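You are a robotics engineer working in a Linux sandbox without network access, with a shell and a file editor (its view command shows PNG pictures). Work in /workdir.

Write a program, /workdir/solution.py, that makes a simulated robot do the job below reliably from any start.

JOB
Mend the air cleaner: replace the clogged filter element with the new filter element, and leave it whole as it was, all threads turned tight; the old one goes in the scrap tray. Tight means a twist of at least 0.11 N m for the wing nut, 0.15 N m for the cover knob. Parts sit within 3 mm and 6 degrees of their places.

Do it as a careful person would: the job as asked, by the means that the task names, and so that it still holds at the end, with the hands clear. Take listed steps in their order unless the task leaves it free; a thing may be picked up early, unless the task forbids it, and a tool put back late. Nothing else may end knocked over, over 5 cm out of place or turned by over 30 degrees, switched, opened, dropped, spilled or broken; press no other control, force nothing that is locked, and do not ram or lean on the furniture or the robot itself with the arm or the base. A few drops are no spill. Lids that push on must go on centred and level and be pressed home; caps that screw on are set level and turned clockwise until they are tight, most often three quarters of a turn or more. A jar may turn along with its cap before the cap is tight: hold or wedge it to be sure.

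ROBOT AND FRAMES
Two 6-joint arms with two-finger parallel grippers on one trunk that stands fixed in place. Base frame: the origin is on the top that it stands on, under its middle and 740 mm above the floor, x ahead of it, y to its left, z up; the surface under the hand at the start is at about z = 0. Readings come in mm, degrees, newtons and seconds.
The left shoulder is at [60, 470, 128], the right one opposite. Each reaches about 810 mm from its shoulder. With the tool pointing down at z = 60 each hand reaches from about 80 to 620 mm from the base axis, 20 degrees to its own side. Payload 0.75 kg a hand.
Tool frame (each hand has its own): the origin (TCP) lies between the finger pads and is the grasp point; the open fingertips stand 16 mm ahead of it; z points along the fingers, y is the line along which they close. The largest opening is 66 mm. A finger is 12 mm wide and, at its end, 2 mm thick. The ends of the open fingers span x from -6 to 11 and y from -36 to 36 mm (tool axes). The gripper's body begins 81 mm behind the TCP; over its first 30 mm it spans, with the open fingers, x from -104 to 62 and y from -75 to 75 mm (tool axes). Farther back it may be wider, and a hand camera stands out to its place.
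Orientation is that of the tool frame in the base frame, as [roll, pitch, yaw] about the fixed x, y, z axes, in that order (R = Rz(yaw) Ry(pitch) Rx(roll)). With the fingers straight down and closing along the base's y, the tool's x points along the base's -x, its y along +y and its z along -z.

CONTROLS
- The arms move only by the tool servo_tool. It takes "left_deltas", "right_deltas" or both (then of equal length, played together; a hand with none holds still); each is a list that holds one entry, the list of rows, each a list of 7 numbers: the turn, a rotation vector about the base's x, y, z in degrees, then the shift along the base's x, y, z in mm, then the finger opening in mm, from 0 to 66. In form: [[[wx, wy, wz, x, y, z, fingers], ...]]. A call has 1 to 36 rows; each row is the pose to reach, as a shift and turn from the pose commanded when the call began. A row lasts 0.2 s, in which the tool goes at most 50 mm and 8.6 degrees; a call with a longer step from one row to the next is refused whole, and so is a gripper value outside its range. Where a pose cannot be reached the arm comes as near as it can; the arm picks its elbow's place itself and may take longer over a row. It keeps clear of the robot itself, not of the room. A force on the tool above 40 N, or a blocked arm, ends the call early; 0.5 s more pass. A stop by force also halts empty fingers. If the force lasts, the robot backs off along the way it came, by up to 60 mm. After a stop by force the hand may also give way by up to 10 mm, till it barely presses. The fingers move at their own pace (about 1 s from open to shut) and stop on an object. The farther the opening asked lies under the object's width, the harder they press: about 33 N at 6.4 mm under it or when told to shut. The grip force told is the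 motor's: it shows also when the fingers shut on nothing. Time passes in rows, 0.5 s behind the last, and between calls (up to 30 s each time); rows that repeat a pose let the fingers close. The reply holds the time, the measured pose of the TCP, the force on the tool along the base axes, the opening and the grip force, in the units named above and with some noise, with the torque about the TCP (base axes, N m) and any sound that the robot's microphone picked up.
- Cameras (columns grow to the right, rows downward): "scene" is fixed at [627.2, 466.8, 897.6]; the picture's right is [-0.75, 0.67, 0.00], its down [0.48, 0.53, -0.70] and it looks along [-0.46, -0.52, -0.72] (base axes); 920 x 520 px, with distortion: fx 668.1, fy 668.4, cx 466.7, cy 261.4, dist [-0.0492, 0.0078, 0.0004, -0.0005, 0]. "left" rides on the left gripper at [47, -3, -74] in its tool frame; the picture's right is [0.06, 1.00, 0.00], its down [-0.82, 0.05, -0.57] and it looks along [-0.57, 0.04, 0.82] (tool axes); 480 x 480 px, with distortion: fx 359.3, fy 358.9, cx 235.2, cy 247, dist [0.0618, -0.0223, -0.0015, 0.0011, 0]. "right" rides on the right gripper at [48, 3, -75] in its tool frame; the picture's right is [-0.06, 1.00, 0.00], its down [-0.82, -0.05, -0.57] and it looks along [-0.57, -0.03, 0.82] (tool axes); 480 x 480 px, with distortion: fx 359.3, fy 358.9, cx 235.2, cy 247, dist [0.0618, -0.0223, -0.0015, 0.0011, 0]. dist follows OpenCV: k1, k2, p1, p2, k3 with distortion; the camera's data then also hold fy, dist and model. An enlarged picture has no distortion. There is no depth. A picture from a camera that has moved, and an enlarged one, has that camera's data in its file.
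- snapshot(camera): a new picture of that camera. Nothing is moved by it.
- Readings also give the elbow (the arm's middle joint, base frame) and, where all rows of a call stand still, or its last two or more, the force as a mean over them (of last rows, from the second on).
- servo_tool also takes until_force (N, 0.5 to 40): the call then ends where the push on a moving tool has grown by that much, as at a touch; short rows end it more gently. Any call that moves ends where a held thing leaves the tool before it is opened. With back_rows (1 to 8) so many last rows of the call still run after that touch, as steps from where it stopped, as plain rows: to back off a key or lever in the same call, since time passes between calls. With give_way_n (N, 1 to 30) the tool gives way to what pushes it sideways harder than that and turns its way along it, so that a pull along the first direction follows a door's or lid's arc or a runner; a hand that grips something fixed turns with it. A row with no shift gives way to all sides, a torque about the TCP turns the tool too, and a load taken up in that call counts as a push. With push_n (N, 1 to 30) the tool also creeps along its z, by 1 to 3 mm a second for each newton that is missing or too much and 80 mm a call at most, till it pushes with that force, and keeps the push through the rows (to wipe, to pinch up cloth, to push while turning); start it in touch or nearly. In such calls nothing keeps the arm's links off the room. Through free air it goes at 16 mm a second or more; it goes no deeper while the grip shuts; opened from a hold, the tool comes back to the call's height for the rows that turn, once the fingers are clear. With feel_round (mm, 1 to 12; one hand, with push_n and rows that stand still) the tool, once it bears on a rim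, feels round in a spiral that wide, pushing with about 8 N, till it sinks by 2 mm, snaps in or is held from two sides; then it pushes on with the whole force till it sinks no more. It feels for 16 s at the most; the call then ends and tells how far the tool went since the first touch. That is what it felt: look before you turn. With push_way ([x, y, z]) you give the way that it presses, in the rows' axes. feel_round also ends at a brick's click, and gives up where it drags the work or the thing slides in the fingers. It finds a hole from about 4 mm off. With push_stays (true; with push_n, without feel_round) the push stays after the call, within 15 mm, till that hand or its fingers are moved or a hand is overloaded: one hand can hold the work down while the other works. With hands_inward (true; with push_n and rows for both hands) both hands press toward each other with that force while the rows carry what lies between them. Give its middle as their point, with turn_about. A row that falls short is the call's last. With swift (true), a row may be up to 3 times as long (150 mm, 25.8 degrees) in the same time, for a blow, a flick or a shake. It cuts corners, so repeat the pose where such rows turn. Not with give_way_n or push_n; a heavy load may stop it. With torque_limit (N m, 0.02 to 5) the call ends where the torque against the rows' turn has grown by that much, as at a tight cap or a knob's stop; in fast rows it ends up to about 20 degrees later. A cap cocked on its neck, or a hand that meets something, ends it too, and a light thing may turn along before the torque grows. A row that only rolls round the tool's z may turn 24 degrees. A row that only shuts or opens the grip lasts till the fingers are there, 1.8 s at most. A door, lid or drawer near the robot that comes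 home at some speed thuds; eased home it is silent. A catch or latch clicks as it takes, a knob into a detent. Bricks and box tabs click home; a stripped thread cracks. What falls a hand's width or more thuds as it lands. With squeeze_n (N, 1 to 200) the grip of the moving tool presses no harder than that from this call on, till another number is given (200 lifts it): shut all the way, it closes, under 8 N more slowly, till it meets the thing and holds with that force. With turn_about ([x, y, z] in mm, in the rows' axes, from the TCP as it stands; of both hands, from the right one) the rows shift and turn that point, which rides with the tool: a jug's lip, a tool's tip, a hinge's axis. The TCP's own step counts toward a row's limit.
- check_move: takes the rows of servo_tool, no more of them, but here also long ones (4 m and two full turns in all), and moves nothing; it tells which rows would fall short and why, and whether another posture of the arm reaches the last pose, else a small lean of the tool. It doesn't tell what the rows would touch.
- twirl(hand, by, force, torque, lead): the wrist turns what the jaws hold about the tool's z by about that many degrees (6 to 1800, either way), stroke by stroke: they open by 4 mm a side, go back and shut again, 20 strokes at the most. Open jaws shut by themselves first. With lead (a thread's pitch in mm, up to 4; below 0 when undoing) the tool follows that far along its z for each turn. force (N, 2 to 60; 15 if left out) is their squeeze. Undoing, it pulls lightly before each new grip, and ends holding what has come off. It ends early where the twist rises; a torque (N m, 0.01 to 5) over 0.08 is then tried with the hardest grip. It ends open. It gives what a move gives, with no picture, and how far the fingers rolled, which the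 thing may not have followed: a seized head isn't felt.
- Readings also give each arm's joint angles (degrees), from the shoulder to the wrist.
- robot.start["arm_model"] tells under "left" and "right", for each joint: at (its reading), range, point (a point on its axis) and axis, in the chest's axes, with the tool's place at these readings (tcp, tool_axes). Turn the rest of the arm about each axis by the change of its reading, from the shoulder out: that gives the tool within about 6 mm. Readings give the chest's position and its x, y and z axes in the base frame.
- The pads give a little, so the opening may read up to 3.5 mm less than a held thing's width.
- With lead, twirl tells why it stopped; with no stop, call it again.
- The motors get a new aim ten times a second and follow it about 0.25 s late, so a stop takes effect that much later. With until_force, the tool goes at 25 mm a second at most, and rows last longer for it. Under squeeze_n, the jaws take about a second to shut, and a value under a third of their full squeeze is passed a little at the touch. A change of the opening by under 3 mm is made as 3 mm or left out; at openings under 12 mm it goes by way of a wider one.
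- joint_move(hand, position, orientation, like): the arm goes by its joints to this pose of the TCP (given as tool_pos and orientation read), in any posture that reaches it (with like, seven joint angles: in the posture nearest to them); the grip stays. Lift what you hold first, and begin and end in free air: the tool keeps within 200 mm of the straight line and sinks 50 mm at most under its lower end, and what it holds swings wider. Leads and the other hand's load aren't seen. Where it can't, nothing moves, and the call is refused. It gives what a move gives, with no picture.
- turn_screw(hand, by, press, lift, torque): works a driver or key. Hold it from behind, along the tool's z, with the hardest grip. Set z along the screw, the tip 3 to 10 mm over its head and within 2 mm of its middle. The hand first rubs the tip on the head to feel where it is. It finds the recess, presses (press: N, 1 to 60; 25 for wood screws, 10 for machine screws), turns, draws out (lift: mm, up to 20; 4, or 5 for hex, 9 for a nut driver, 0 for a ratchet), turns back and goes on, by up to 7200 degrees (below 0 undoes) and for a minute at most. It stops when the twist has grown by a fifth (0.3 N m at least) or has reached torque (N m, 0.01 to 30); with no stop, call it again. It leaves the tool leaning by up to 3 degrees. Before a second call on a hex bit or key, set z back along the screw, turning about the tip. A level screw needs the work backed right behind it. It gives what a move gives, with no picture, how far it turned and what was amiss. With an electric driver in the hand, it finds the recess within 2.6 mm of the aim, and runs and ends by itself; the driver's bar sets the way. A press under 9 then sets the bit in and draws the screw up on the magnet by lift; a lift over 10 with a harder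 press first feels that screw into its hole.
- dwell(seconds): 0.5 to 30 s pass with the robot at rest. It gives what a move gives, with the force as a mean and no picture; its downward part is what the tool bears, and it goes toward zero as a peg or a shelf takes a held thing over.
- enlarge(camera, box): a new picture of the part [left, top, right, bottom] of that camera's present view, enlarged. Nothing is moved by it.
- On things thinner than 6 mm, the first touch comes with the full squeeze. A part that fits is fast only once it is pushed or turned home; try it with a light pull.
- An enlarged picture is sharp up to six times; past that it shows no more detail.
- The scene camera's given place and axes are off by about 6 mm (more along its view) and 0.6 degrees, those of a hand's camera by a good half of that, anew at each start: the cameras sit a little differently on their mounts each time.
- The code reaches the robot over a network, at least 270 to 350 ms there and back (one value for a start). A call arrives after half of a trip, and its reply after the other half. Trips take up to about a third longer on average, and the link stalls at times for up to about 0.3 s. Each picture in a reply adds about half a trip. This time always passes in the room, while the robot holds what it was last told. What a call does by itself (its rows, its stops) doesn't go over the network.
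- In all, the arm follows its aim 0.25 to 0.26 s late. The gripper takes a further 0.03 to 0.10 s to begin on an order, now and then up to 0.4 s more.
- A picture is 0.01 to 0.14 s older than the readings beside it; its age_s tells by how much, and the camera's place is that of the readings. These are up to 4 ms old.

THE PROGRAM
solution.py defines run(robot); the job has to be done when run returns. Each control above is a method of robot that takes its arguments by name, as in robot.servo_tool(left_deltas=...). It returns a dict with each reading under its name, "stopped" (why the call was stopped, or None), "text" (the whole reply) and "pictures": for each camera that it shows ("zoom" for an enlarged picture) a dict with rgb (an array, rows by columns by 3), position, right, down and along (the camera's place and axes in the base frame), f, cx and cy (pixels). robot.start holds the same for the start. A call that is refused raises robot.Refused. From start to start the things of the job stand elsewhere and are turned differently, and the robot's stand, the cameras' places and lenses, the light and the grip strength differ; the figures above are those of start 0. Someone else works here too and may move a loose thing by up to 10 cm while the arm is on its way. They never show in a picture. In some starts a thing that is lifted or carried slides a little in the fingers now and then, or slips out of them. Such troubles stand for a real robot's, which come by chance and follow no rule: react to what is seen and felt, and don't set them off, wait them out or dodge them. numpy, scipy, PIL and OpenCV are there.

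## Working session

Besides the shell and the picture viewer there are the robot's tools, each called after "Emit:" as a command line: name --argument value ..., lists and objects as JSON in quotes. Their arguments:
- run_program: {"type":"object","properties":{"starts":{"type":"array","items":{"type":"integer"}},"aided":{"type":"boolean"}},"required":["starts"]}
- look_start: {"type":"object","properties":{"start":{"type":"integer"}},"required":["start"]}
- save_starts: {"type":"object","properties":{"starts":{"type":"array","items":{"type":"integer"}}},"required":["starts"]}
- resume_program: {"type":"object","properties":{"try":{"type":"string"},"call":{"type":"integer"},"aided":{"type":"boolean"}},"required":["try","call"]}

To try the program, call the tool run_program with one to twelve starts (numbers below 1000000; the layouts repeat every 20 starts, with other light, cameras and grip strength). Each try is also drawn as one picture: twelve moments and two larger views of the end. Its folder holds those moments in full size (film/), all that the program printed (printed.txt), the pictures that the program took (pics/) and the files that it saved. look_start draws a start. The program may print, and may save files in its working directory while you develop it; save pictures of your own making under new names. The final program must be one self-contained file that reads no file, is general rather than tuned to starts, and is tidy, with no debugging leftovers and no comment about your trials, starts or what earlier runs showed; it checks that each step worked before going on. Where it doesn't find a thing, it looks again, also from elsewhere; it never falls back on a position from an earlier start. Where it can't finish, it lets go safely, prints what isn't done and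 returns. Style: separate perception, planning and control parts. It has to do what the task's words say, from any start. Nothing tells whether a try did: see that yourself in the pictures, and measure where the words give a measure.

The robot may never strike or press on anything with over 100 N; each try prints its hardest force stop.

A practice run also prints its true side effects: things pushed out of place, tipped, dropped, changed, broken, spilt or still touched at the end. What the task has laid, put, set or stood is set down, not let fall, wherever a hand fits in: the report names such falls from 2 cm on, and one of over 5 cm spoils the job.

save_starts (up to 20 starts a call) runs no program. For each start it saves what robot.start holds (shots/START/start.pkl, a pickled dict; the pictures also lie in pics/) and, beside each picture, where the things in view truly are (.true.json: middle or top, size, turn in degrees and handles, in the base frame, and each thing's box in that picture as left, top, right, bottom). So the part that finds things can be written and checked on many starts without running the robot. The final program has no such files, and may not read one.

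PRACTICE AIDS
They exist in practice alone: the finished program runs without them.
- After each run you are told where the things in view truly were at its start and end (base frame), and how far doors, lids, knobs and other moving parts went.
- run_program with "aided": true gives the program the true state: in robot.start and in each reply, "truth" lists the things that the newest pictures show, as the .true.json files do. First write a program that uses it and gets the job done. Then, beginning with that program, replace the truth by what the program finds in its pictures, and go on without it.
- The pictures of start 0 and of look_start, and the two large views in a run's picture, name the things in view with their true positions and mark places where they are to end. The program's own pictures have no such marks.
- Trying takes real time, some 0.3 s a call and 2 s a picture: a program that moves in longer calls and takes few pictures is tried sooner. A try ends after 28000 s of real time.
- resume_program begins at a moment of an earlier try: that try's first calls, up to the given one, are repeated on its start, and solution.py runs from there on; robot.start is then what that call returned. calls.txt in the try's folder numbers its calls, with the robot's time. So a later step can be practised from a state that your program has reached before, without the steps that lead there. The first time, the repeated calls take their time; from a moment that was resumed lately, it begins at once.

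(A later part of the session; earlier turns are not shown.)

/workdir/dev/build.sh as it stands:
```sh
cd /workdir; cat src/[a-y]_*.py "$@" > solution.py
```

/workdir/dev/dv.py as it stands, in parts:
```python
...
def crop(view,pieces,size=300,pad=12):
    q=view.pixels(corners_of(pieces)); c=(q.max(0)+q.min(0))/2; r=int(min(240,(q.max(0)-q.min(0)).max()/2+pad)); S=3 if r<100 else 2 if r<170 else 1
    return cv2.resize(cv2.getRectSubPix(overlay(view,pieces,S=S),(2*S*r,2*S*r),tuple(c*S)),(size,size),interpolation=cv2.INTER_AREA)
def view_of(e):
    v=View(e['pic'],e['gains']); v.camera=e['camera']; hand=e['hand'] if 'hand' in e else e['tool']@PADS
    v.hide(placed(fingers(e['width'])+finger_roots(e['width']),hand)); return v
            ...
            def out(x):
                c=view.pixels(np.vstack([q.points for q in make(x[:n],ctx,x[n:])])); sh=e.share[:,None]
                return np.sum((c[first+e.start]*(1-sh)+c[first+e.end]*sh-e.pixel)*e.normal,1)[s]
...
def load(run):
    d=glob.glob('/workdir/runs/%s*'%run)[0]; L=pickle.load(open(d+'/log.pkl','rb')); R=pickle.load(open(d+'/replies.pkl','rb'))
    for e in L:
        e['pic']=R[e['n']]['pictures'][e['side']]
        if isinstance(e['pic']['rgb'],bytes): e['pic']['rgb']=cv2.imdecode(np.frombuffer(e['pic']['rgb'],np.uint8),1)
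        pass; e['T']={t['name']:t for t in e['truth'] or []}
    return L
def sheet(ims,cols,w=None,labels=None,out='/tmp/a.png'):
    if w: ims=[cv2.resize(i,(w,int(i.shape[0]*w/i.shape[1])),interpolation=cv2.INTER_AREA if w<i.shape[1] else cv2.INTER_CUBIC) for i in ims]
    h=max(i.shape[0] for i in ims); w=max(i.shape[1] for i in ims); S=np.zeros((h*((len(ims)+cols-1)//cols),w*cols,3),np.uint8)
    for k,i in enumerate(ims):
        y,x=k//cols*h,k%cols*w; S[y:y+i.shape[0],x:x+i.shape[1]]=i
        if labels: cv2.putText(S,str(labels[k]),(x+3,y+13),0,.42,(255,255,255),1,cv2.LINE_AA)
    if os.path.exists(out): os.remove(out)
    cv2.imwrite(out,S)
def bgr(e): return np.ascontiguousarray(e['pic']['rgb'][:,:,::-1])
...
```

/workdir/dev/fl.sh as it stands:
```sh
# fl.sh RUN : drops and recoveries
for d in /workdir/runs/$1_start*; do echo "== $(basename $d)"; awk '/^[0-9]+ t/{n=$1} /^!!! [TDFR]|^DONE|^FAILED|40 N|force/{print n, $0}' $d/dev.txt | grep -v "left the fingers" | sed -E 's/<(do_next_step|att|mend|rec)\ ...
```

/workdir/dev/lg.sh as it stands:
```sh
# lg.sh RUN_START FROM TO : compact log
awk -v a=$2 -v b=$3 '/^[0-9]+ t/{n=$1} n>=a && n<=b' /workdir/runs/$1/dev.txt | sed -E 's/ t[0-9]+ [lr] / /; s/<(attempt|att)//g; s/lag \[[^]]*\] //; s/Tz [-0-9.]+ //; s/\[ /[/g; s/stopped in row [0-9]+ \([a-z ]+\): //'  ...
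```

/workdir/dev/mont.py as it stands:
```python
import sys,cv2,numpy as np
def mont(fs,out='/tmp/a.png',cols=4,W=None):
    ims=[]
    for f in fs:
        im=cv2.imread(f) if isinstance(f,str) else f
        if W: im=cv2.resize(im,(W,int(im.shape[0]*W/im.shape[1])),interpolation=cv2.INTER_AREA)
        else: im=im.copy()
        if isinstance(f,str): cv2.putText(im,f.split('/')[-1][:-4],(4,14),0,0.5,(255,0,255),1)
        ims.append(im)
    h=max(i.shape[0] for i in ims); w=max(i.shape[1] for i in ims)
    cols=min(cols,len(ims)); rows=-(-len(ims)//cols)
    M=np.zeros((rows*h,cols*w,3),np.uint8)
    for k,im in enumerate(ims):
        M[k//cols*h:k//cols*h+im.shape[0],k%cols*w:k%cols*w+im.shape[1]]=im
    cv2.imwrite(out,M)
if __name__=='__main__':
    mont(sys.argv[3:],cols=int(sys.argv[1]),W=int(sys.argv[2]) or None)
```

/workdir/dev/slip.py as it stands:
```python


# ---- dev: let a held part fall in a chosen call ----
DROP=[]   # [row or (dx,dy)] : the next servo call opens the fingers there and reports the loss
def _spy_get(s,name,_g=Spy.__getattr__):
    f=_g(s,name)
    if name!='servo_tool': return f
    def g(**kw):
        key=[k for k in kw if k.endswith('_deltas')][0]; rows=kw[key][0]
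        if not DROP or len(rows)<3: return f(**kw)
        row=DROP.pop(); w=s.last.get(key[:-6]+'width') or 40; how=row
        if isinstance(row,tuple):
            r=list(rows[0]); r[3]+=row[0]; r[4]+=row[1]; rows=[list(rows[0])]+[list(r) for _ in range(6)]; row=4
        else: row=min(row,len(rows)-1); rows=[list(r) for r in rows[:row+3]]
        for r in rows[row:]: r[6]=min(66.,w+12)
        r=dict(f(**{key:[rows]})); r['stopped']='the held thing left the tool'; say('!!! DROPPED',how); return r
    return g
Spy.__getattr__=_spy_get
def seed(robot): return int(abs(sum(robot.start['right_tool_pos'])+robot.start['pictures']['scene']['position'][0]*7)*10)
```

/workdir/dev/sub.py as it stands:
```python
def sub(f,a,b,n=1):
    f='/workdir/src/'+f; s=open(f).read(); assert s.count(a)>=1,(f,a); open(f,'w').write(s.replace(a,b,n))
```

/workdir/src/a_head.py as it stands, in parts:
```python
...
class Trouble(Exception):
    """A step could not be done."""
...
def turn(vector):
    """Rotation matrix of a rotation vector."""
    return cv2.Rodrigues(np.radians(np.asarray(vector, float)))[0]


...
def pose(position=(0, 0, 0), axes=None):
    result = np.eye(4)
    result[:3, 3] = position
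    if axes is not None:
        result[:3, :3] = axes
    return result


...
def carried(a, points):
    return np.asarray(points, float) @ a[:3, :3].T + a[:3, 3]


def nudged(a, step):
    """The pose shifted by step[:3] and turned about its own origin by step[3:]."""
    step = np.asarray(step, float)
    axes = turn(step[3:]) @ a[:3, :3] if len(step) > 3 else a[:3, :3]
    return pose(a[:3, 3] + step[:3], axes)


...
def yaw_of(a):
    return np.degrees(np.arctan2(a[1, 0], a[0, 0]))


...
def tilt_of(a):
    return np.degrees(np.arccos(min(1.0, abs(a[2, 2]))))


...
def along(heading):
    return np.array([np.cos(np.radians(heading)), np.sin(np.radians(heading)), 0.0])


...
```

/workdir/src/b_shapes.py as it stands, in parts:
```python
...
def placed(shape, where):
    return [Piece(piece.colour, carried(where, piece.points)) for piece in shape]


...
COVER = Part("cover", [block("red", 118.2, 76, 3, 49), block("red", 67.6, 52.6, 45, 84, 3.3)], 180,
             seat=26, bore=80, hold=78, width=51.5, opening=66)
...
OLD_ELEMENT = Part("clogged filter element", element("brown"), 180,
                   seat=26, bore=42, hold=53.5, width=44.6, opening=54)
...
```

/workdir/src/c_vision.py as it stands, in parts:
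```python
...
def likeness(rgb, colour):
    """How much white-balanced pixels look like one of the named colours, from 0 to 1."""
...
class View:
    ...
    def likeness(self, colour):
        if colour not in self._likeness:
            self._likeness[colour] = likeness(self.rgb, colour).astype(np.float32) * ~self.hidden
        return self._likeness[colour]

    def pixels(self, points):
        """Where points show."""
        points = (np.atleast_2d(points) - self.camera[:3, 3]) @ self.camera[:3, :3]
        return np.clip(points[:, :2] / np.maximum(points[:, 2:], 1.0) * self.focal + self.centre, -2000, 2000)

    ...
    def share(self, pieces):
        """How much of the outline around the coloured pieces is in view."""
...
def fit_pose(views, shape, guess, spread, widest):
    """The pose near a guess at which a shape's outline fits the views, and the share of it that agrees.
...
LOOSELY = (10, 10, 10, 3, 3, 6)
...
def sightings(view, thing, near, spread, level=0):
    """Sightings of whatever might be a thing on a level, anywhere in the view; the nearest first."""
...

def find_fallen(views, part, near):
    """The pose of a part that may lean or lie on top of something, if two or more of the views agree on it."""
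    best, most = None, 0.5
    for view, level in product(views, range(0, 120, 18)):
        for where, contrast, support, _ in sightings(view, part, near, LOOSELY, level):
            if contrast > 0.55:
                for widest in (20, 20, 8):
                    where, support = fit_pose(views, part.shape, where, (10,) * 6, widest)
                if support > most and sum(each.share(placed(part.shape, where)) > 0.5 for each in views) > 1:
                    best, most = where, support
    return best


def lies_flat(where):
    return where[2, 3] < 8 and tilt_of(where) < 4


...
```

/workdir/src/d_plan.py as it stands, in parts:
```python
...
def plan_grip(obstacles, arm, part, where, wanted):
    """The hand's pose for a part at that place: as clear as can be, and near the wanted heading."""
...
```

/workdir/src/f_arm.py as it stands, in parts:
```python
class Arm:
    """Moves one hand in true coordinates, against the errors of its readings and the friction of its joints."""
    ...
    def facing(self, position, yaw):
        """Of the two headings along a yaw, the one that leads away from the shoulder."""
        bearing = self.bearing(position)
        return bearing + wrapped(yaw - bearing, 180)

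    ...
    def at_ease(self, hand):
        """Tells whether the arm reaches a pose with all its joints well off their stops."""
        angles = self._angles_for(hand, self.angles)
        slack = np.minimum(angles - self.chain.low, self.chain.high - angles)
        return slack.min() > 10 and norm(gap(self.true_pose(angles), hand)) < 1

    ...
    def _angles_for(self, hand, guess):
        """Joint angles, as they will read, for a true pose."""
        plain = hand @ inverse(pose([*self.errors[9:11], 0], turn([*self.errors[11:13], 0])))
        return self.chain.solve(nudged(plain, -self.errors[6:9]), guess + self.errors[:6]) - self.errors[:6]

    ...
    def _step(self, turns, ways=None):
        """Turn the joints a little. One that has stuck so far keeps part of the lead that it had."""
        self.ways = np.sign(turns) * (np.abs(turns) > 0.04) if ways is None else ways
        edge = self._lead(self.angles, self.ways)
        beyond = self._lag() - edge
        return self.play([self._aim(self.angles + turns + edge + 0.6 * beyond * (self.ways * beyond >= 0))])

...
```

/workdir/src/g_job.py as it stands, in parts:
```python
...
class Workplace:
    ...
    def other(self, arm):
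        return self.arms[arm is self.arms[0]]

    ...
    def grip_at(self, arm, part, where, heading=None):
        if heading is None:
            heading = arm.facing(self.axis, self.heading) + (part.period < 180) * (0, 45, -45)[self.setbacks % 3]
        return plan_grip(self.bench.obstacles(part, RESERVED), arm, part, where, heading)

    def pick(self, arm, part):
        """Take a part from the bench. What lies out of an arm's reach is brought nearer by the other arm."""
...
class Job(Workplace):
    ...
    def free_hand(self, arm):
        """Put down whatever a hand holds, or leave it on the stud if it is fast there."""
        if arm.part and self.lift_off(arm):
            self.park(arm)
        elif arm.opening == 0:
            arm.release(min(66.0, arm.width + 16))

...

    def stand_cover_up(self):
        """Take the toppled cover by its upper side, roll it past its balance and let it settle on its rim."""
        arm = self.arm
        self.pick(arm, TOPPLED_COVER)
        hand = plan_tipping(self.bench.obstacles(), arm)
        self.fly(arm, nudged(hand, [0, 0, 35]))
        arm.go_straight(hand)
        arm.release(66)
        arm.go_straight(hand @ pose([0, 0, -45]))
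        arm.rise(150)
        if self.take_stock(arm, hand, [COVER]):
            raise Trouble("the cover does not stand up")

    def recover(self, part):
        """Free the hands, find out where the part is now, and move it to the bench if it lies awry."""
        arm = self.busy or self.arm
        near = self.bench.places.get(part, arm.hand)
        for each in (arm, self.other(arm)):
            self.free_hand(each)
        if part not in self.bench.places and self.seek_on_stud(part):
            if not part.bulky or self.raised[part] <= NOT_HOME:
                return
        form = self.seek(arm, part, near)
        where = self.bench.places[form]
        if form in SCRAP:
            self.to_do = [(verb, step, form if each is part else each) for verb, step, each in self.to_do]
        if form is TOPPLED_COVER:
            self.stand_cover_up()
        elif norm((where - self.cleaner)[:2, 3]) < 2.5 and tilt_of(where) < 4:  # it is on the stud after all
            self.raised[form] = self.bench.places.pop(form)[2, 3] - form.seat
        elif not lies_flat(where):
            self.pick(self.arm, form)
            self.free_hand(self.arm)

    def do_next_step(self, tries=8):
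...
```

```bash
cd /workdir && sh dev/lg.sh 044_start13 286 302 200 | grep -v "SEE.*find_fallen" | tail -20; echo; sh dev/lg.sh 044_start13 414 430 200 | tail -22; ls runs/044_start13/film | head -20
```

```text
287 travel<fly<view_from [59. -0.4 219.3] h-12 tl0.3 F [-1 15 -7] w 66.0  
290 travel<fly<view_from [182.7 16.7 218.5] h-152 tl0.0 F [-1 5 -2] w 66.0  
!!! FOUND  [9. 6. 86.] 22 true [9. 5. 85.] 21
293 travel<fly<view_from [112.9 54.1 219.8] h-82 tl0.1 F [3 -15 4] w 66.0  
296 travel<fly<approach [135.9 7.4 154.4] h-100 tl21.7 F [-2 9 0] w 66.0  
297 hover<approach<pick [133.8 37.3 109. ] h-101 tl23.2 F [4 -18 0] w 66.0  
298 hover<approach<pick [141.8 11.8 106.7] h-101 tl25.5 F [5 -20 8] w 66.2 the force on the tool passed its limit at 46 N (the readings are from after the 
299 hover<approach<pick [141. 9.4 107.5] h-102 tl25.7 F [5 -19 8] w 66.2 the force on the tool passed its limit at 60 N (the readings are from after the 
SEE cover see_on_bench<pick c0.79 s0.51 v0.73 [119.4 -19.8 47. ] moved [-2.3 -10.4 -0.1 -1.6 3.2 -7.9] ERR [-2.1 -2.6 -2.2] yaw -4.3 tilt 22.6/19
!!! TROUBLE see_on_bench<pick<recover<rec the cover is not where it was
!!! RECOVERED? cover True true [17. 6. 88.] 19
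302 travel<fly<view_from [113.3 53.2 227.6] h-82 tl1.4 F [2 -15 3] w 66.2  

415 travel<fly<view_from [181.5 17.2 219.3] h-151 tl0.0 F [-1 6 -2] w 66.0  
!!! FOUND  [21. 45. 90.] 48 true [22. 47. 87.] 52
418 travel<fly<view_from [128.3 37. 222.1] h-80 tl0.3 F [4 -17 6] w 66.0  
421 travel<fly<approach [206. 5.3 141.7] h145 tl43.3 F [7 -11 -1] w 66.0  ['left hand out of reach, approached as far as the arm can: row 27 (row 27: joint 5 at its end (1 is at the shoulder); short b
422 ANCHOR moved [0.2 -0.4 -1.4 -0.2 -0.2 -0.2] adrift False lag [0.13 -0.32 -1.01 0.22 0.36 0.47]
423 hover<approach<pick [168. 222.3 17.3] h142 tl20.7 F [5 -10 3] w 66.0  
424 hover<approach<pick [169.5 216.2 16.9] h142 tl27.2 F [5 -5 4] w 65.8 the force on the tool passed its limit at 47 N (the readings are from after the 
425 hover<approach<pick [170. 203.5 16.2] h143 tl32.2 F [3 -6 2] w 66.0 the force on the tool passed its limit at 40 N (the readings are from after the 
SEE cover see_on_bench<pick c0.00 s0.00 v0.00 [139.2 -27.2 62.4] moved [0. 0. 0. 0. 0. 0.] 
!!! TROUBLE see_on_bench<pick<recover<rec the cover is not where it was
!!! RECOVERED? cover True true [27. 44. 87.] 52
FAILED the cover is not where it was
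428 travel<fly<withdraw [211.5 394.5 300.8] h-46 tl0.6 F [-4 1 -7] w 66.0  
429 ANCHOR moved [1.4 0.9 0.1 -0.2 -0.1 0.8] adrift False lag [-0.25 -0.66 0. 0.21 -0.38 -0.02]
430 travel<fly<withdraw [213.8 -363. 295.2] h45 tl0.1 F [-1 -1 0] w 66.0  
00_0s.png
01_20s.png
02_59s.png
03_89s.png
04_127s.png
05_160s.png
06_227s.png
07_284s.png
08_406s.png
09_502s.png
10_656s.png
11_719s.png
```

View /workdir/runs/044_start13/film.png

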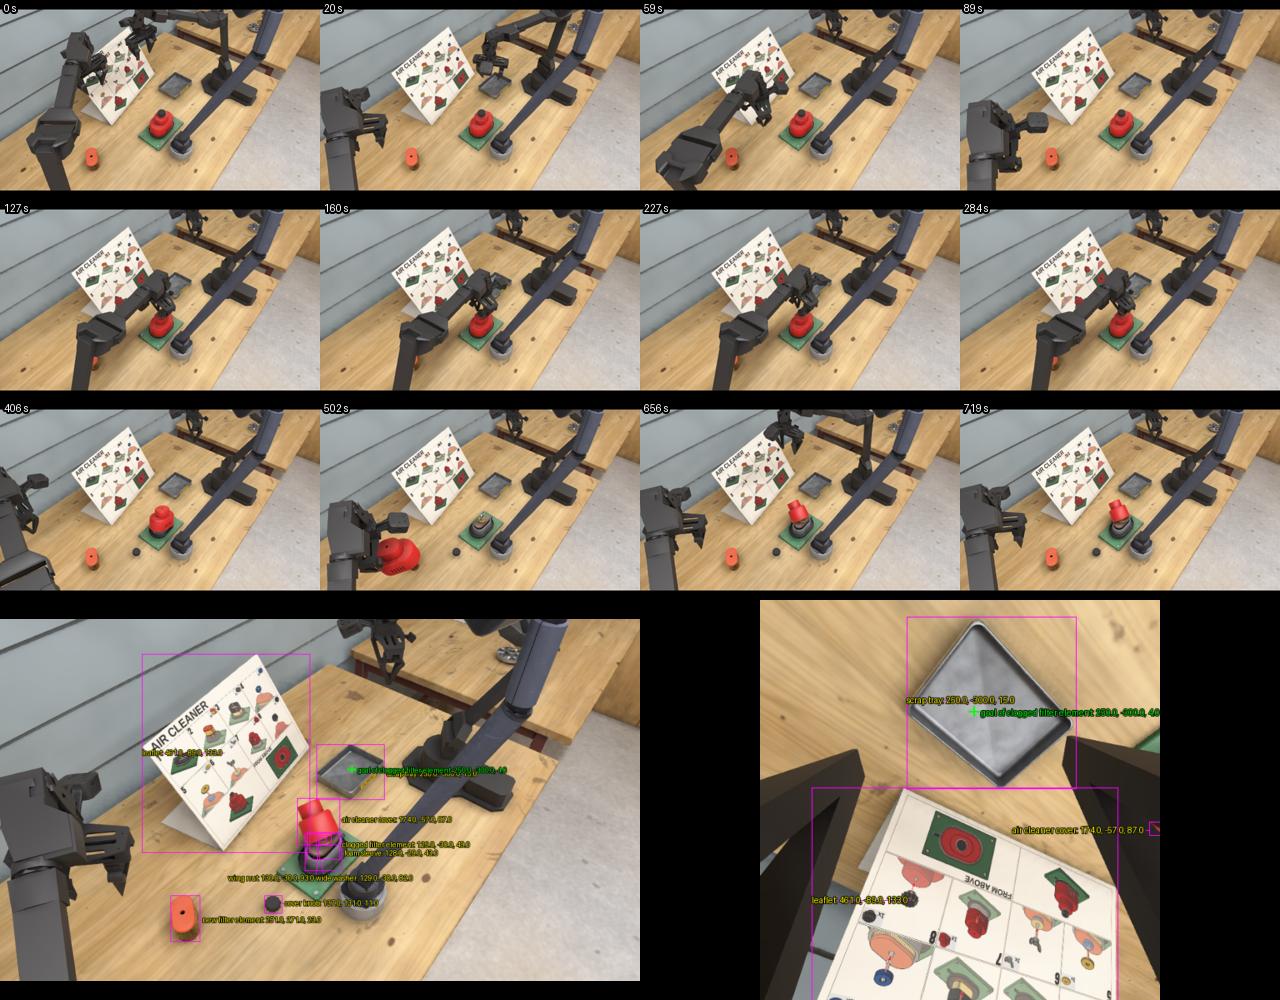

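```bash
cd /workdir/dev && sed -n 20,60p dv.py; cat t_fall.py
```

```text
def crop(view,pieces,size=300,pad=12):
    q=view.pixels(corners_of(pieces)); c=(q.max(0)+q.min(0))/2; r=int(min(240,(q.max(0)-q.min(0)).max()/2+pad)); S=3 if r<100 else 2 if r<170 else 1
    return cv2.resize(cv2.getRectSubPix(overlay(view,pieces,S=S),(2*S*r,2*S*r),tuple(c*S)),(size,size),interpolation=cv2.INTER_AREA)
def view_of(e):
    v=View(e['pic'],e['gains']); v.camera=e['camera']; hand=e['hand'] if 'hand' in e else e['tool']@PADS
    v.hide(placed(fingers(e['width'])+finger_roots(e['width']),hand)); return v
def bundle(items,make,p0,sp,spv,rounds=(6,3,2,2),verbose=True):
    """items: list of (view,ctx,hidden); make(p,ctx,v)->pieces. Shared p, per-view v."""
    p0=np.array(p0,float); p=p0.copy(); sp=np.array(sp,float); spv=np.array(spv,float); V=[np.zeros(len(spv)) for _ in items]; n=len(p)
    for reach in rounds:
        H=np.diag(sp**-2.); g=-(p-p0)/sp**2; st=[]
        for k,(view,ctx) in enumerate(items):
            f=fit_outlines(view,lambda v:make(p,ctx,v),spv,(8,6,4,reach) if reach==rounds[0] else (reach,),V[k]); V[k]=f.values; st.append(f)
            if f.count<20: continue
            P=make(p,ctx,V[k]); e=visible_edges(view,P); o=edge_offsets(view,P,e,reach); s=np.isfinite(o)
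            first=np.cumsum([0]+[len(x.points) for x in P])[e.piece]
            def out(x):
                c=view.pixels(np.vstack([q.points for q in make(x[:n],ctx,x[n:])])); sh=e.share[:,None]
                return np.sum((c[first+e.start]*(1-sh)+c[first+e.end]*sh-e.pixel)*e.normal,1)[s]
            x=np.r_[p,V[k]]; J=np.array([out(x+.02*d)/.02 for d in np.eye(len(x))]).T; w=1/(1+(o[s]/(reach/3))**2)**2
            A=J.T*w@J; b=J.T*w@o[s]; A[n:,n:]+=np.diag(spv**-2.); b[n:]-=V[k]/spv**2
            Ai=np.linalg.inv(A[n:,n:]); H+=A[:n,:n]-A[:n,n:]@Ai@A[n:,:n]; g+=b[:n]-A[:n,n:]@Ai@b[n:]
        p=p+np.linalg.solve(H,g)
        if verbose: print('p',p,'err %.3f sup %.2f'%(np.median([f.error for f in st]),np.median([f.support for f in st])))
    if verbose: print('sd',np.sqrt(np.diag(np.linalg.inv(H))))
    return p,V,st
def toolpose(r,side): return pose(r[side+'_tool_pos'],Rotation.from_euler('xyz',r[side+'_orientation'],degrees=True).as_matrix())
def load(run):
    d=glob.glob('/workdir/runs/%s*'%run)[0]; L=pickle.load(open(d+'/log.pkl','rb')); R=pickle.load(open(d+'/replies.pkl','rb'))
    for e in L:
        e['pic']=R[e['n']]['pictures'][e['side']]
        if isinstance(e['pic']['rgb'],bytes): e['pic']['rgb']=cv2.imdecode(np.frombuffer(e['pic']['rgb'],np.uint8),1)
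        pass; e['T']={t['name']:t for t in e['truth'] or []}
    return L
def sheet(ims,cols,w=None,labels=None,out='/tmp/a.png'):
    if w: ims=[cv2.resize(i,(w,int(i.shape[0]*w/i.shape[1])),interpolation=cv2.INTER_AREA if w<i.shape[1] else cv2.INTER_CUBIC) for i in ims]
    h=max(i.shape[0] for i in ims); w=max(i.shape[1] for i in ims); S=np.zeros((h*((len(ims)+cols-1)//cols),w*cols,3),np.uint8)
    for k,i in enumerate(ims):
        y,x=k//cols*h,k%cols*w; S[y:y+i.shape[0],x:x+i.shape[1]]=i
        if labels: cv2.putText(S,str(labels[k]),(x+3,y+13),0,.42,(255,255,255),1,cv2.LINE_AA)
    if os.path.exists(out): os.remove(out)
import sys; sys.path.insert(0,'/workdir/dev')
from dv import *
import time
NAME={COVER:'air cleaner cover'}
def true_of(e,part):
    t=e['T'].get(NAME.get(part,part.name)); return t and (carried(e['frame'],t['centre']),t.get('tilt'))
ims=[];lab=[]
CASES=(('042_start6',695,OLD_ELEMENT),('042_start18',695,OLD_ELEMENT),('042_start13',281,COVER),('042_start11',307,COVER),('042_start4',702,OLD_ELEMENT),('042_start4',702,TOPPLED_ELEMENT),('040_start5',205,KNOB),('040_start6',445,NUT),('040_start17',664,SEAL),('042_start18',600,SEAL),('039_start211',256,COVER))
for run,lo,part in CASES:
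    L=[e for e in load(run) if e['n']>lo and 'view_of' in e['by']][:3]
    if run in('042_start6','042_start18') and part is OLD_ELEMENT: L=[e for e in load(run) if e['n']>650 and 'view_of' in e['by']][:3]
    V=[view_of(e) for e in L]; t0=time.time(); t=next((true_of(e,part) for e in L if true_of(e,part)),None)
    w=find_fallen(V,part,pose(t[0]*[1,1,0]) if t else None)
    print(run,[e['n'] for e in L],part.name,'tilt',t and t[1],'%.1fs'%(time.time()-t0),None if w is None else (np.round(carried(w,[0,0,part.height/2])-t[0],1),round(tilt_of(w)),'s%.2f'%fit_pose(V,part.shape,w,(10,)*6,3)[1]))
    for v,e in zip(V,L): ims.append(crop(v,placed(part.shape,w),200,25) if w is not None else cv2.resize(bgr(e),(200,200))); lab.append('%s %d'%(run[4:],e['n']))
sheet(ims,6,None,lab)
```

```bash
cd /workdir/dev && cat > t_fall2.py <<'EOF'
from dv import *
import time
run,lo,part='044_start15',696,OLD_ELEMENT
L=[e for e in load(run) if e['n']>lo and e['n']<=763 and 'view_of' in e['by']][-6:]
ims=[];lab=[]
for e in L:
    v=view_of(e); t=e['T'].get(part.name); c=carried(e['frame'],t['centre']) if t else None
    print(e['n'],c,t and (t['yaw'],t.get('tilt')))
    im=np.clip(v.rgb,0,255).astype(np.uint8)[:,:,::-1].copy(); lk=cv2.cvtColor((v.likeness('brown')*255).astype(np.uint8),cv2.COLOR_GRAY2BGR)
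    p=v.pixels(c)[0] if c is not None else (240,240)
    ims+=[cv2.getRectSubPix(im,(300,300),tuple(map(float,p)))]; lab+=[e['n']]
    if len(ims)<=6 and e in L[:3]: pass
for e in L[:3]:
    v=view_of(e); t=e['T'].get(part.name); p=v.pixels(carried(e['frame'],t['centre']))[0]
    ims+=[cv2.getRectSubPix(cv2.cvtColor((v.likeness('brown')*255).astype(np.uint8),cv2.COLOR_GRAY2BGR),(300,300),tuple(map(float,p)))]; lab+=[e['n']]
V=[view_of(e) for e in L[:3]]
for view in V:
    for level in range(0,120,18):
        for s in sightings(view,part,None,LOOSELY,level): print(level,np.round(s.pose[:3,3]),np.round(s[1:],2))
sheet(ims[:3]+ims[6:],3,None,lab[:3]+lab[6:])
EOF
python t_fall2.py
```

```text
715 [240.37  66.79  88.  ] (-94.0, 52)
750 None None
753 None None
756 None None
759 None None
762 None NoneTraceback (most recent call last):
  File "/workdir/dev/t_fall2.py", line 14, in <module>
    v=view_of(e); t=e['T'].get(part.name); p=v.pixels(carried(e['frame'],t['centre']))[0]
                                                                         ~^^^^^^^^^^
TypeError: 'NoneType' object is not subscriptable
```

View /tmp/a.png

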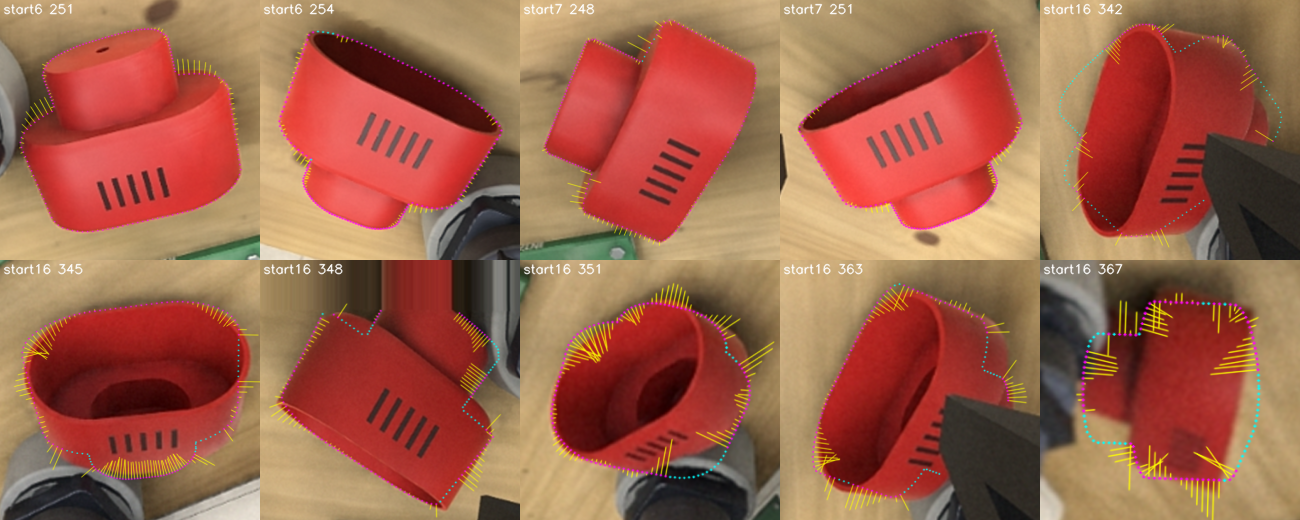

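```bash
cd /workdir/dev && cat > t_fall2.py <<'EOF'
from dv import *
run,lo,part='044_start15',696,OLD_ELEMENT
L=[e for e in load(run) if e['n']>lo and e['n']<=763]
print([(e['n'],e['by'][:30],part.name in e['T']) for e in L])
L=[e for e in L if 'view_of' in e['by']]
sheet([bgr(e) for e in L],3,330,[e['n'] for e in L])
EOF
python t_fall2.py; cd ..; sh dev/lg.sh 044_start15 740 763 170 | head -40
```

```text
[(703, 'view_from<seek_on_stud<recover', True), (706, 'view_from<seek_on_stud<recover', True), (709, 'view_from<view_of<views_around', True), (712, 'view_from<view_of<views_around', True), (715, 'view_from<view_of<views_around', True), (718, 'view_from<lookouts<search_view', False), (721, 'view_from<lookouts<search_view', False), (724, 'view_from<lookouts<search_view', False), (727, 'view_from<lookouts<search_view', True), (730, 'view_from<lookouts<search_view', True), (734, 'view_from<lookouts<search_view', True), (737, 'view_from<lookouts<search_view', True), (740, 'view_from<lookouts<search_view', False), (743, 'view_from<lookouts<search_view', False), (746, 'view_from<lookouts<search_view', False), (750, 'view_from<view_of<views_around', False), (753, 'view_from<view_of<views_around', False), (756, 'view_from<view_of<views_around', False), (759, 'view_from<view_of<views_around', False), (762, 'view_from<view_of<views_around', False)]
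741 travel<fly<view_from [314.8 -175.8 295.1] h90 tl0.2 F [-6 -9 -7] w 66.0  
744 travel<fly<view_from [158.4 -206.7 297.4] h90 tl0.2 F [2 8 6] w 66.0  
747 travel<fly<withdraw [229.8 -385.3 297.3] h45 tl0.2 F [4 3 4] w 66.0  
748 travel<fly<view_from [211.8 130.6 218.1] h-67 tl0.2 F [-2 10 -3] w 65.9  
751 travel<fly<view_from [173.5 67.5 218.7] h3 tl0.1 F [-3 12 -7] w 65.9  
754 travel<fly<view_from [285.5 113.8 219.7] h-137 tl0.1 F [-3 4 0] w 65.9  
757 travel<fly<view_from [219.8 114.5 220.1] h-67 tl0.3 F [5 -12 4] w 65.9  
760 travel<fly<view_from [180.7 51.6 219.7] h3 tl0.1 F [-3 12 -6] w 65.9  
763 travel<fly<view_from [293.1 99.2 219.4] h-137 tl0.1 F [-5 10 -5] w 65.9  
SEE clogged filter element sightings<find_fallen c0.73 s1.00 v0.40 [190. -546.3 -2.2] moved [7.4 -17.2 -2.2 0.2 -0.2 -90.1] 
SEE clogged filter element sightings<find_fallen c0.85 s1.00 v0.38 [190.8 -496.1 16.6] moved [6.9 -16. -1.4 -0.4 0.6 -92.4] 
SEE clogged filter element sightings<find_fallen c0.87 s1.00 v0.35 [191.1 -449.5 34.2] moved [5.9 -18.4 -1.8 0.1 0. -89.8] 
SEE clogged filter element sightings<find_fallen c0.75 s1.00 v0.33 [190.1 -401. 52.5] moved [3.6 -18.8 -1.5 0. 0. -90. ] 
!!! TROUBLE seek<sf<recover<rec the clogged filter element is nowhere to be seen
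!!! RECOVERED? clogged filter element False true [3. 2. 88.] 52
```

View /tmp/a.png

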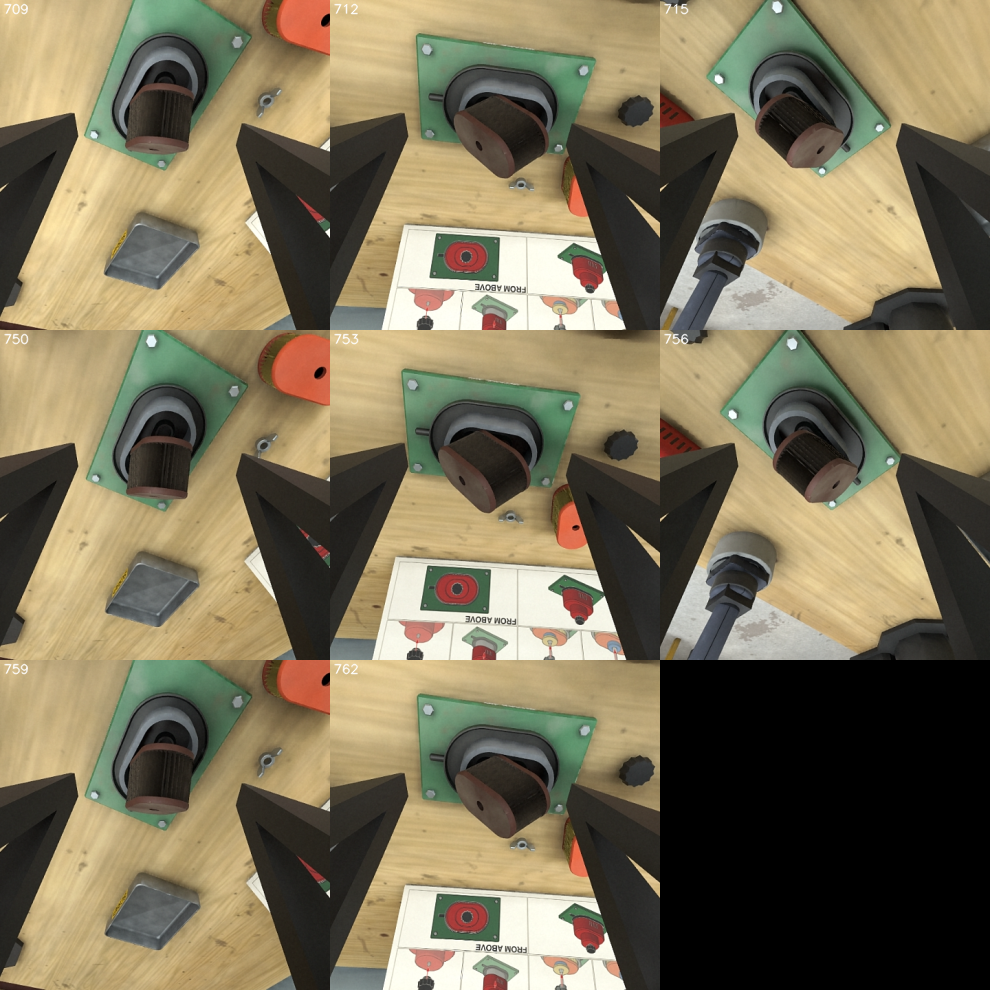

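```bash
cd /workdir/dev && cat > /tmp/e2.py <<'EOF'
from sub import sub
s=open('/workdir/src/c_vision.py').read()
i=s.index('def find_fallen'); j=s.index('def lies_flat')
s=s[:i]+'''def find_fallen(views, part, near):
    """The pose of a part that may lean, lie on top of something or hang on the stud, if two or more views agree on it."""
    guesses = [sighting.pose for view, level in product(views, range(0, 120, 18))
               for sighting in sightings(view, part, near, LOOSELY, level) if sighting.contrast > 0.55]
    guesses += [near @ pose([0, 0, 85], turn(45 * along(way))) @ pose([0, 0, -part.height / 2]) for way in range(0, 360, 45)]
    best, most = None, 0.5
    for where in guesses:
        for widest in (20, 20, 8):
            where, support = fit_pose(views, part.shape, where, (10,) * 6, widest)
        if support > most and sum(view.share(placed(part.shape, where)) > 0.5 for view in views) > 1:
            best, most = where, support
    return best


'''+s[j:]
open('/workdir/src/c_vision.py','w').write(s)
EOF
PYTHONPATH=. python /tmp/e2.py; cat > t_fall3.py <<'EOF'
from dv import *
import time
NAME={COVER:'air cleaner cover'}
ims=[];lab=[]
for run,lo,part,tt in (('044_start15',749,OLD_ELEMENT,715),('044_start0',745,OLD_ELEMENT,0),('044_start6',715,OLD_ELEMENT,0),('044_start13',272,COVER,0),('044_start13',400,COVER,0),('044_start9',296,COVER,0)):
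    A=load(run); B=pickle.load(open(glob.glob('/workdir/runs/%s/bench.pkl'%run)[0],'rb'))
    L=[e for e in A if e['n']>lo and 'view_of' in e['by']][:3]
    e=[e for e in A if e['n']<=L[-1]['n'] and NAME.get(part,part.name) in e['T']][-1]; t=e['T'][NAME.get(part,part.name)]; c=carried(e['frame'],t['centre'])
    V=[view_of(e) for e in L]; t0=time.time()
    w=find_fallen(V,part,B['cleaner'])
    print(run,[e['n'] for e in L],'tilt',t.get('tilt'),'%.1fs'%(time.time()-t0),None if w is None else (np.round(carried(w,[0,0,part.height/2])-c,1),round(tilt_of(w)),'s%.2f'%fit_pose(V,part.shape,w,(10,)*6,3)[1]))
    for v,e in zip(V,L): ims.append(crop(v,placed(part.shape,w),200,25) if w is not None else cv2.resize(bgr(e),(200,200))); lab.append('%s %d'%(run[4:],e['n']))
sheet(ims,6,None,lab)
EOF
python t_fall3.py
```

```text
044_start15 [750, 753, 756] tilt 52 4.3s (array([-0.6,  0.5, -0.8]), 52, 's0.63')
044_start0 [758, 761, 764] tilt 54 5.3s (array([-0.5,  0.2, -0.9]), 53, 's0.65')
044_start6 [728, 731, 734] tilt 26 4.1s (array([-0.5,  0.3, -1.1]), 24, 's0.79')
044_start13 [286, 289, 292] tilt 21 6.8s (array([ 0.9, -0.2,  0.9]), 22, 's0.69')
044_start13 [411, 414, 417] tilt 52 6.9s (array([-1.5,  0.8,  3.5]), 48, 's0.62')
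044_start9 [306, 309, 312] tilt 39 7.2s (array([0.1, 0.1, 0.2]), 40, 's0.77')
```

View /tmp/a.png

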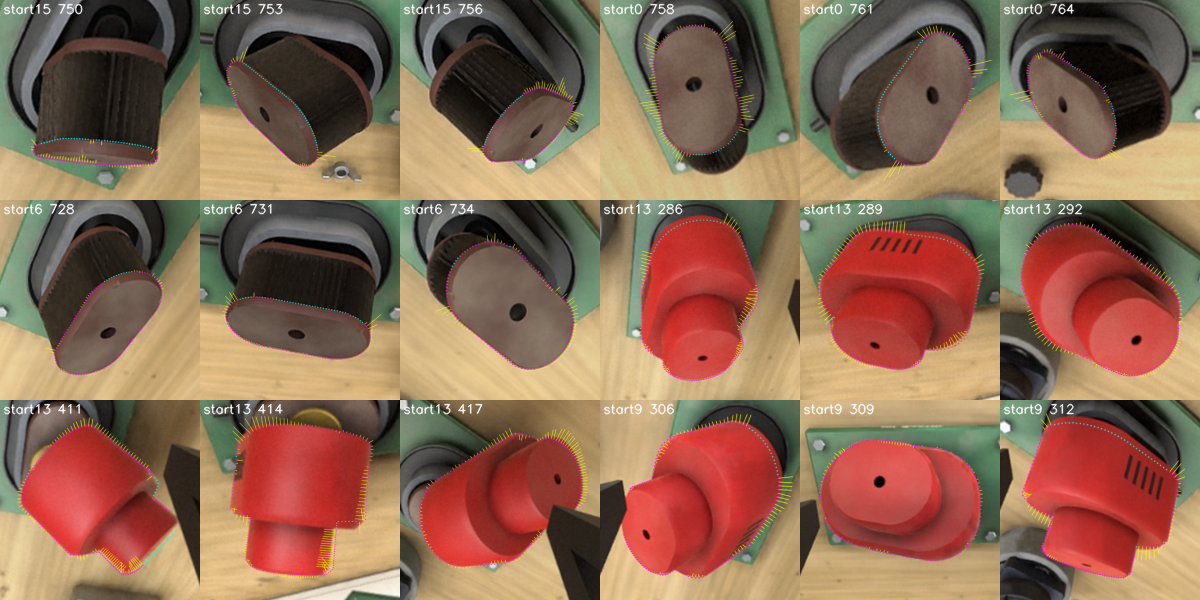

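```bash
cd /workdir/dev && cat > t_steps.py <<'EOF'
import glob,pickle,re,numpy as np
for d in sorted(glob.glob('/workdir/runs/03[89]_start*'))+sorted(glob.glob('/workdir/runs/044_start*')):
    R=pickle.load(open(d+'/replies.pkl','rb')); best=(0,)
    for l in open(d+'/dev.txt'):
        m=re.match(r'(\d+) t\d+ ([lr]) (hover|glide|trim)\S*',l)
        if m:
            n=int(m[1]); k=('left' if m[2]=='l' else 'right')+'_joint angles'
            p=n-1
            while k not in R[p]: p-=1
            best=max(best,(round(float(np.abs(np.array(R[n][k])-R[p][k]).max()),1),m[0]))
    print(d[-12:],best)
EOF
python t_steps.py
```

```text
038_start102 (3.7, '419 t614 r glide<grasp_to_turn<unscrew')
038_start104 (4.8, '829 t1119 l glide<grasp_to_turn<screw_tight')
038_start105 (6.7, '856 t1184 r glide<grasp_to_turn<screw_tight')
038_start107 (2.5, '606 t849 l hover<approach<set_down')
038_start108 (3.0, '260 t385 l glide<grasp_to_turn<unscrew')
038_start109 (2.3, '1192 t1743 r hover<approach<pick')
038_start111 (5.9, '269 t420 r glide<grasp_to_turn<unscrew')
038_start113 (4.9, '819 t1098 l glide<grasp_to_turn<screw_tight')
038_start114 (4.3, '384 t584 r glide<grasp_to_turn<unscrew')
038_start115 (3.1, '1253 t1792 r glide<pick<scrap')
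038_start116 (6.1, '287 t425 r glide<grasp_to_turn<unscrew')
038_start117 (2.6, '1048 t1502 l glide<grasp_to_turn<screw_tight')
039_start114 (7.5, '267 t421 r glide<grasp_to_turn<unscrew')
039_start116 (6.4, '784 t1085 r glide<grasp_to_turn<screw_tight')
039_start200 (2.6, '722 t1011 r glide<pick<install')
039_start201 (2.6, '640 t910 r hover<approach<set_down')
039_start203 (3.4, '947 t1409 l glide<grasp_to_turn<screw_tight')
039_start206 (2.4, '260 t402 l glide<grasp_to_turn<unscrew')
039_start210 (3.1, '989 t1457 l glide<grasp_to_turn<screw_tight')
039_start211 (1.7, '199 t311 r hover<approach<set_down')
039_start212 (3.4, '963 t1331 l glide<grasp_to_turn<screw_tight')
039_start216 (6.1, '275 t414 r glide<grasp_to_turn<unscrew')
039_start218 (6.3, '259 t415 l glide<grasp_to_turn<unscrew')
039_start219 (2.6, '1313 t1842 r glide<pick<scrap')
s/044_start0 (6.4, '786 t1159 r glide<lift_off<free_hand')
/044_start13 (95.8, '423 t705 l hover<approach<pick')
/044_start15 (2.4, '836 t1334 l hover<approach<pick')
s/044_start6 (3.4, '781 t1188 r hover<approach<pick')
s/044_start9 (2.1, '549 t826 l hover<approach<set_down')
```

```bash
cd /workdir/dev && cat > /tmp/e3.py <<'EOF'
from sub import sub
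sub('f_arm.py','''        self.ways = np.sign(turns) * (np.abs(turns) > 0.04) if ways is None else ways
''','''        if np.abs(turns).max() > 20:
            raise Trouble(f"the {self.side} hand is far off its way")
        self.ways = np.sign(turns) * (np.abs(turns) > 0.04) if ways is None else ways
''')
sub('g_job.py','''        elif not lies_flat(where):
            self.pick(self.arm, form)
            self.free_hand(self.arm)
''','''        elif not lies_flat(where):
            self.put_straight(form)
''')
sub('g_job.py','''    def stand_cover_up(self):''','''    def put_straight(self, part):
        """Take a part that leans or lies on something with a hand that can lean like it, and stand it on the bench."""
        for arm in (self.arm, self.other(self.arm)):
            hand = self.grip_at(arm, part, self.bench.places[part])
            if arm.at_ease(hand) and arm.at_ease(nudged(hand @ pose([0, 0, -40]), [0, 0, 21])):
                self.pick(arm, part)
                return self.free_hand(arm)
        raise Trouble(f"neither hand can take the {part.name} as it lies")

    def stand_cover_up(self):''')
EOF
PYTHONPATH=. python /tmp/e3.py; cat > t_ease.py <<'EOF'
from dv import *
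class R: pass
for run,lo,part in (('044_start15',749,OLD_ELEMENT),('044_start0',745,OLD_ELEMENT),('044_start6',715,OLD_ELEMENT),('044_start13',272,COVER),('044_start13',400,COVER),('044_start9',296,COVER),('044_start0',299,COVER)):
    A=load(run); d='/workdir/runs/'+run; B=pickle.load(open(d+'/bench.pkl','rb')); r=R(); r.start=pickle.load(open(d+'/replies.pkl','rb'))[0]
    V=[view_of(e) for e in A if e['n']>lo and 'view_of' in e['by']][:3]; w=find_fallen(V,part,B['cleaner']); out=[]
    for k in (0,1):
        arm=Arm(r,('left','right')[k]); arm.errors=B['errors'][k]
        h=plan_grip(np.zeros((0,3)),arm,part,w,arm.facing(B['cleaner'][:3,3],yaw_of(B['cleaner'])))
        for g in (h,nudged(h@pose([0,0,-40]),[0,0,21])): out.append('%s %s'%(arm.at_ease(g),np.round(arm._angles_for(g,arm.angles))))
    print(run,A[-30]['side'],round(tilt_of(w)),*out,sep=' | ')
EOF
python t_ease.py
```

```text
044_start15 | right | 52 | False [ 69.  67.  17.  -7. 150. -19.] | False [ 69.  69.   6.  -6. 159. -18.] | True [ 60.  24.  96.  59.  42. -77.] | True [ 56.  17.  97.  54.  47. -72.]
044_start0 | right | 53 | False [ 83.  80.  -7. -11. 156.  -4.] | False [ 83.  60.  26.  -7. 142.   3.] | True [  65.   -9.  143.  110.   15. -120.] | True [ 62. -22. 143.  70.  19. -81.]
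044_start6 | left | 24 | True [ 60.  33.  66.  12. 101. -30.] | True [ 58.  36.  50.  13. 113. -27.] | False [ 65.  55.  26.  20. 102. -19.] | False [ 64.  61.   4.  21. 117. -14.]
044_start13 | right | 22 | False [ 78.  60.  17.   8. 125. -19.] | False [ 78.  63.  -0.   8. 138. -18.] | True [ 70.   7. 104.  23.  55. -23.] | True [ 69.   2.  99.  21.  65. -21.]
044_start13 | right | 48 | False [ 63.  78.  -8.  44. 137.  49.] | False [ 61.  61.  19.  34. 132.  35.] | True [  52.   27.   85.   45.   90. -104.] | True [  49.   27.   76.   45.   99. -100.]
044_start9 | left | 40 | True [ 95.  35.  68. -37.  96.   1.] | True [ 98.  36.  57. -38. 106.  -3.] | True [ 97.  22.  90. -46.  66.  28.] | True [100.  18.  86. -44.  74.  25.]
044_start0 | right | 14 | True [74. 45. 44. 11. 89. -3.] | True [ 73.  51.  21.  12. 105.  -0.] | True [ 67.  21.  84.  13.  85. -31.] | True [ 67.  20.  74.  13.  96. -30.]
```

```bash
cd /workdir && sh dev/build.sh dev/hook.py dev/slip.py dev/m_slip.py
```

```text
(no output)
```

Emit:
run_program --starts '[13,15]' --aided true

```text
start 13: the program ran to its end; ended at 1299 s after 834 calls; force stops 0; side effects: ac seal on the floor; picture: runs/045_start13/film.png
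truly, at the start (base frame, mm): new filter element middle [251.0, 271.0, 23.0], turned -35.0 degrees; air cleaner cover middle [130.0, -30.0, 68.0], turned -90.0 degrees; cover knob middle [130.0, -30.0, 121.0], turned -90.0 degrees; scrap top [250.0, -300.0, 4.0], turned -90.0 degrees; leaflet middle [461.0, -89.0, 133.0], turned -79.0 degrees; scrap tray middle [250.0, -300.0, 15.0], turned -90.0 degrees
truly, at the end (base frame, mm): new filter element middle [251.0, 271.0, 23.0], turned -35.0 degrees; foam sleeve middle [130.0, -30.0, 43.0], turned -92.0 degrees; wide washer middle [29.0, 206.0, 2.0], turned -92.0 degrees; air cleaner cover middle [116.0, 261.0, 42.0], turned -88.0 degrees; wing nut middle [205.0, 131.0, 9.0], turned -130.0 degrees; cover knob middle [136.0, 131.0, 11.0], turned 112.0 degrees; clogged filter element middle [130.0, -30.0, 49.0], turned -90.0 degrees; scrap top [250.0, -300.0, 4.0], turned -90.0 degrees; scrap tray middle [250.0, -300.0, 15.0], turned -90.0 degrees; leaflet middle [461.0, -89.0, 133.0], turned -79.0 degrees

start 15: the program ran to its end; ended at 1428 s after 892 calls; force stops 0; side effects: ac old was dropped, not set down; picture: runs/045_start15/film.png
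truly, at the start (base frame, mm): new filter element middle [326.0, 200.0, 23.0], turned 11.0 degrees; air cleaner cover middle [230.0, 70.0, 68.0], turned -90.0 degrees; cover knob middle [230.0, 70.0, 121.0], turned -90.0 degrees; scrap top [350.0, -200.0, 4.0], turned -90.0 degrees; scrap tray middle [350.0, -200.0, 15.0], turned -90.0 degrees; leaflet middle [552.0, 152.0, 133.0], turned -88.0 degrees
truly, at the end (base frame, mm): new filter element middle [326.0, 200.0, 23.0], turned 11.0 degrees; foam sleeve middle [224.0, 68.0, 43.0], turned -96.0 degrees; sealing washer middle [133.0, 361.0, 4.0], turned 80.0 degrees; wide washer middle [255.0, 335.0, 2.0], turned -46.0 degrees; air cleaner cover middle [71.0, 184.0, 42.0], turned -91.0 degrees; wing nut middle [349.0, 120.0, 9.0], turned -79.0 degrees; cover knob middle [219.0, 230.0, 11.0], turned 92.0 degrees; clogged filter element middle [228.0, 60.0, 86.0], turned -96.0 degrees; scrap top [350.0, -200.0, 4.0], turned -90.0 degrees; scrap tray middle [350.0, -200.0, 15.0], turned -90.0 degrees
```

```bash
cd /workdir && sh dev/fl.sh 045 170
```

```text
== 045_start13
236 DROPPED (14.0, 7.0)
291 FOUND  [ 1. -1. 78.] 6 true [ 1. -1. 77.] 6
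331 RECOVERED? cover True true [-291. -14. 42.] 0
574 DROPPED (-18.0, -9.0)
605 FOUND  [-234. -100. 2.] 0 true [-236. -101. 2.] 0
605 RECOVERED? wide washer True true [-236. -101. 2.] 0
631 DROPPED (-10.0, 19.0)
700 seek<sf<recover the sealing washer is nowhere to be seen
700 RECOVERED? sealing washer False true [-162. 88. 208.] 0
765 seek<sf<recover the sealing washer is nowhere to be seen
765 RECOVERED? sealing washer False true [-162. 88. 208.] 0
830 seek<sf<recover the sealing washer is nowhere to be seen
830 RECOVERED? sealing washer False true [-162. 88. 208.] 0
830 FAILED the sealing washer is nowhere to be seen
== 045_start15
241 DROPPED (-9.0, -3.0)
296 FOUND  [ 0. -2. 77.] 6 true [ 0. -1. 77.] 6
339 RECOVERED? cover True true [-114. -159. 42.] 0
572 DROPPED (8.0, 19.0)
603 FOUND  [-264. 26. 2.] 0 true [-265. 25. 2.] 0
603 RECOVERED? wide washer True true [-265. 25. 2.] 0
631 DROPPED (-7.0, 11.0)
659 FOUND  [-291. -98. 4.] 0 true [-291. -97. 4.] 180
659 RECOVERED? sealing washer True true [-291. -97. 4.] 180
700 DROPPED (10.0, -15.0)
758 FOUND  [ 9. -2. 86.] 42 true [10. -2. 86.] 42
770 hover<approach<pick<pick the left hand is far off its way
770 RECOVERED? clogged filter element True true [10. -2. 86.] 42
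818 FOUND  [ 9. -2. 85.] 42 true [10. -2. 86.] 42
830 hover<approach<pick<pick the left hand is far off its way
830 RECOVERED? clogged filter element True true [10. -2. 86.] 42
878 FOUND  [ 9. -2. 85.] 41 true [10. -2. 86.] 42
890 hover<approach<pick<pick the left hand is far off its way
890 RECOVERED? clogged filter element True true [10. -2. 86.] 42
890 FAILED the left hand is far off its way
```

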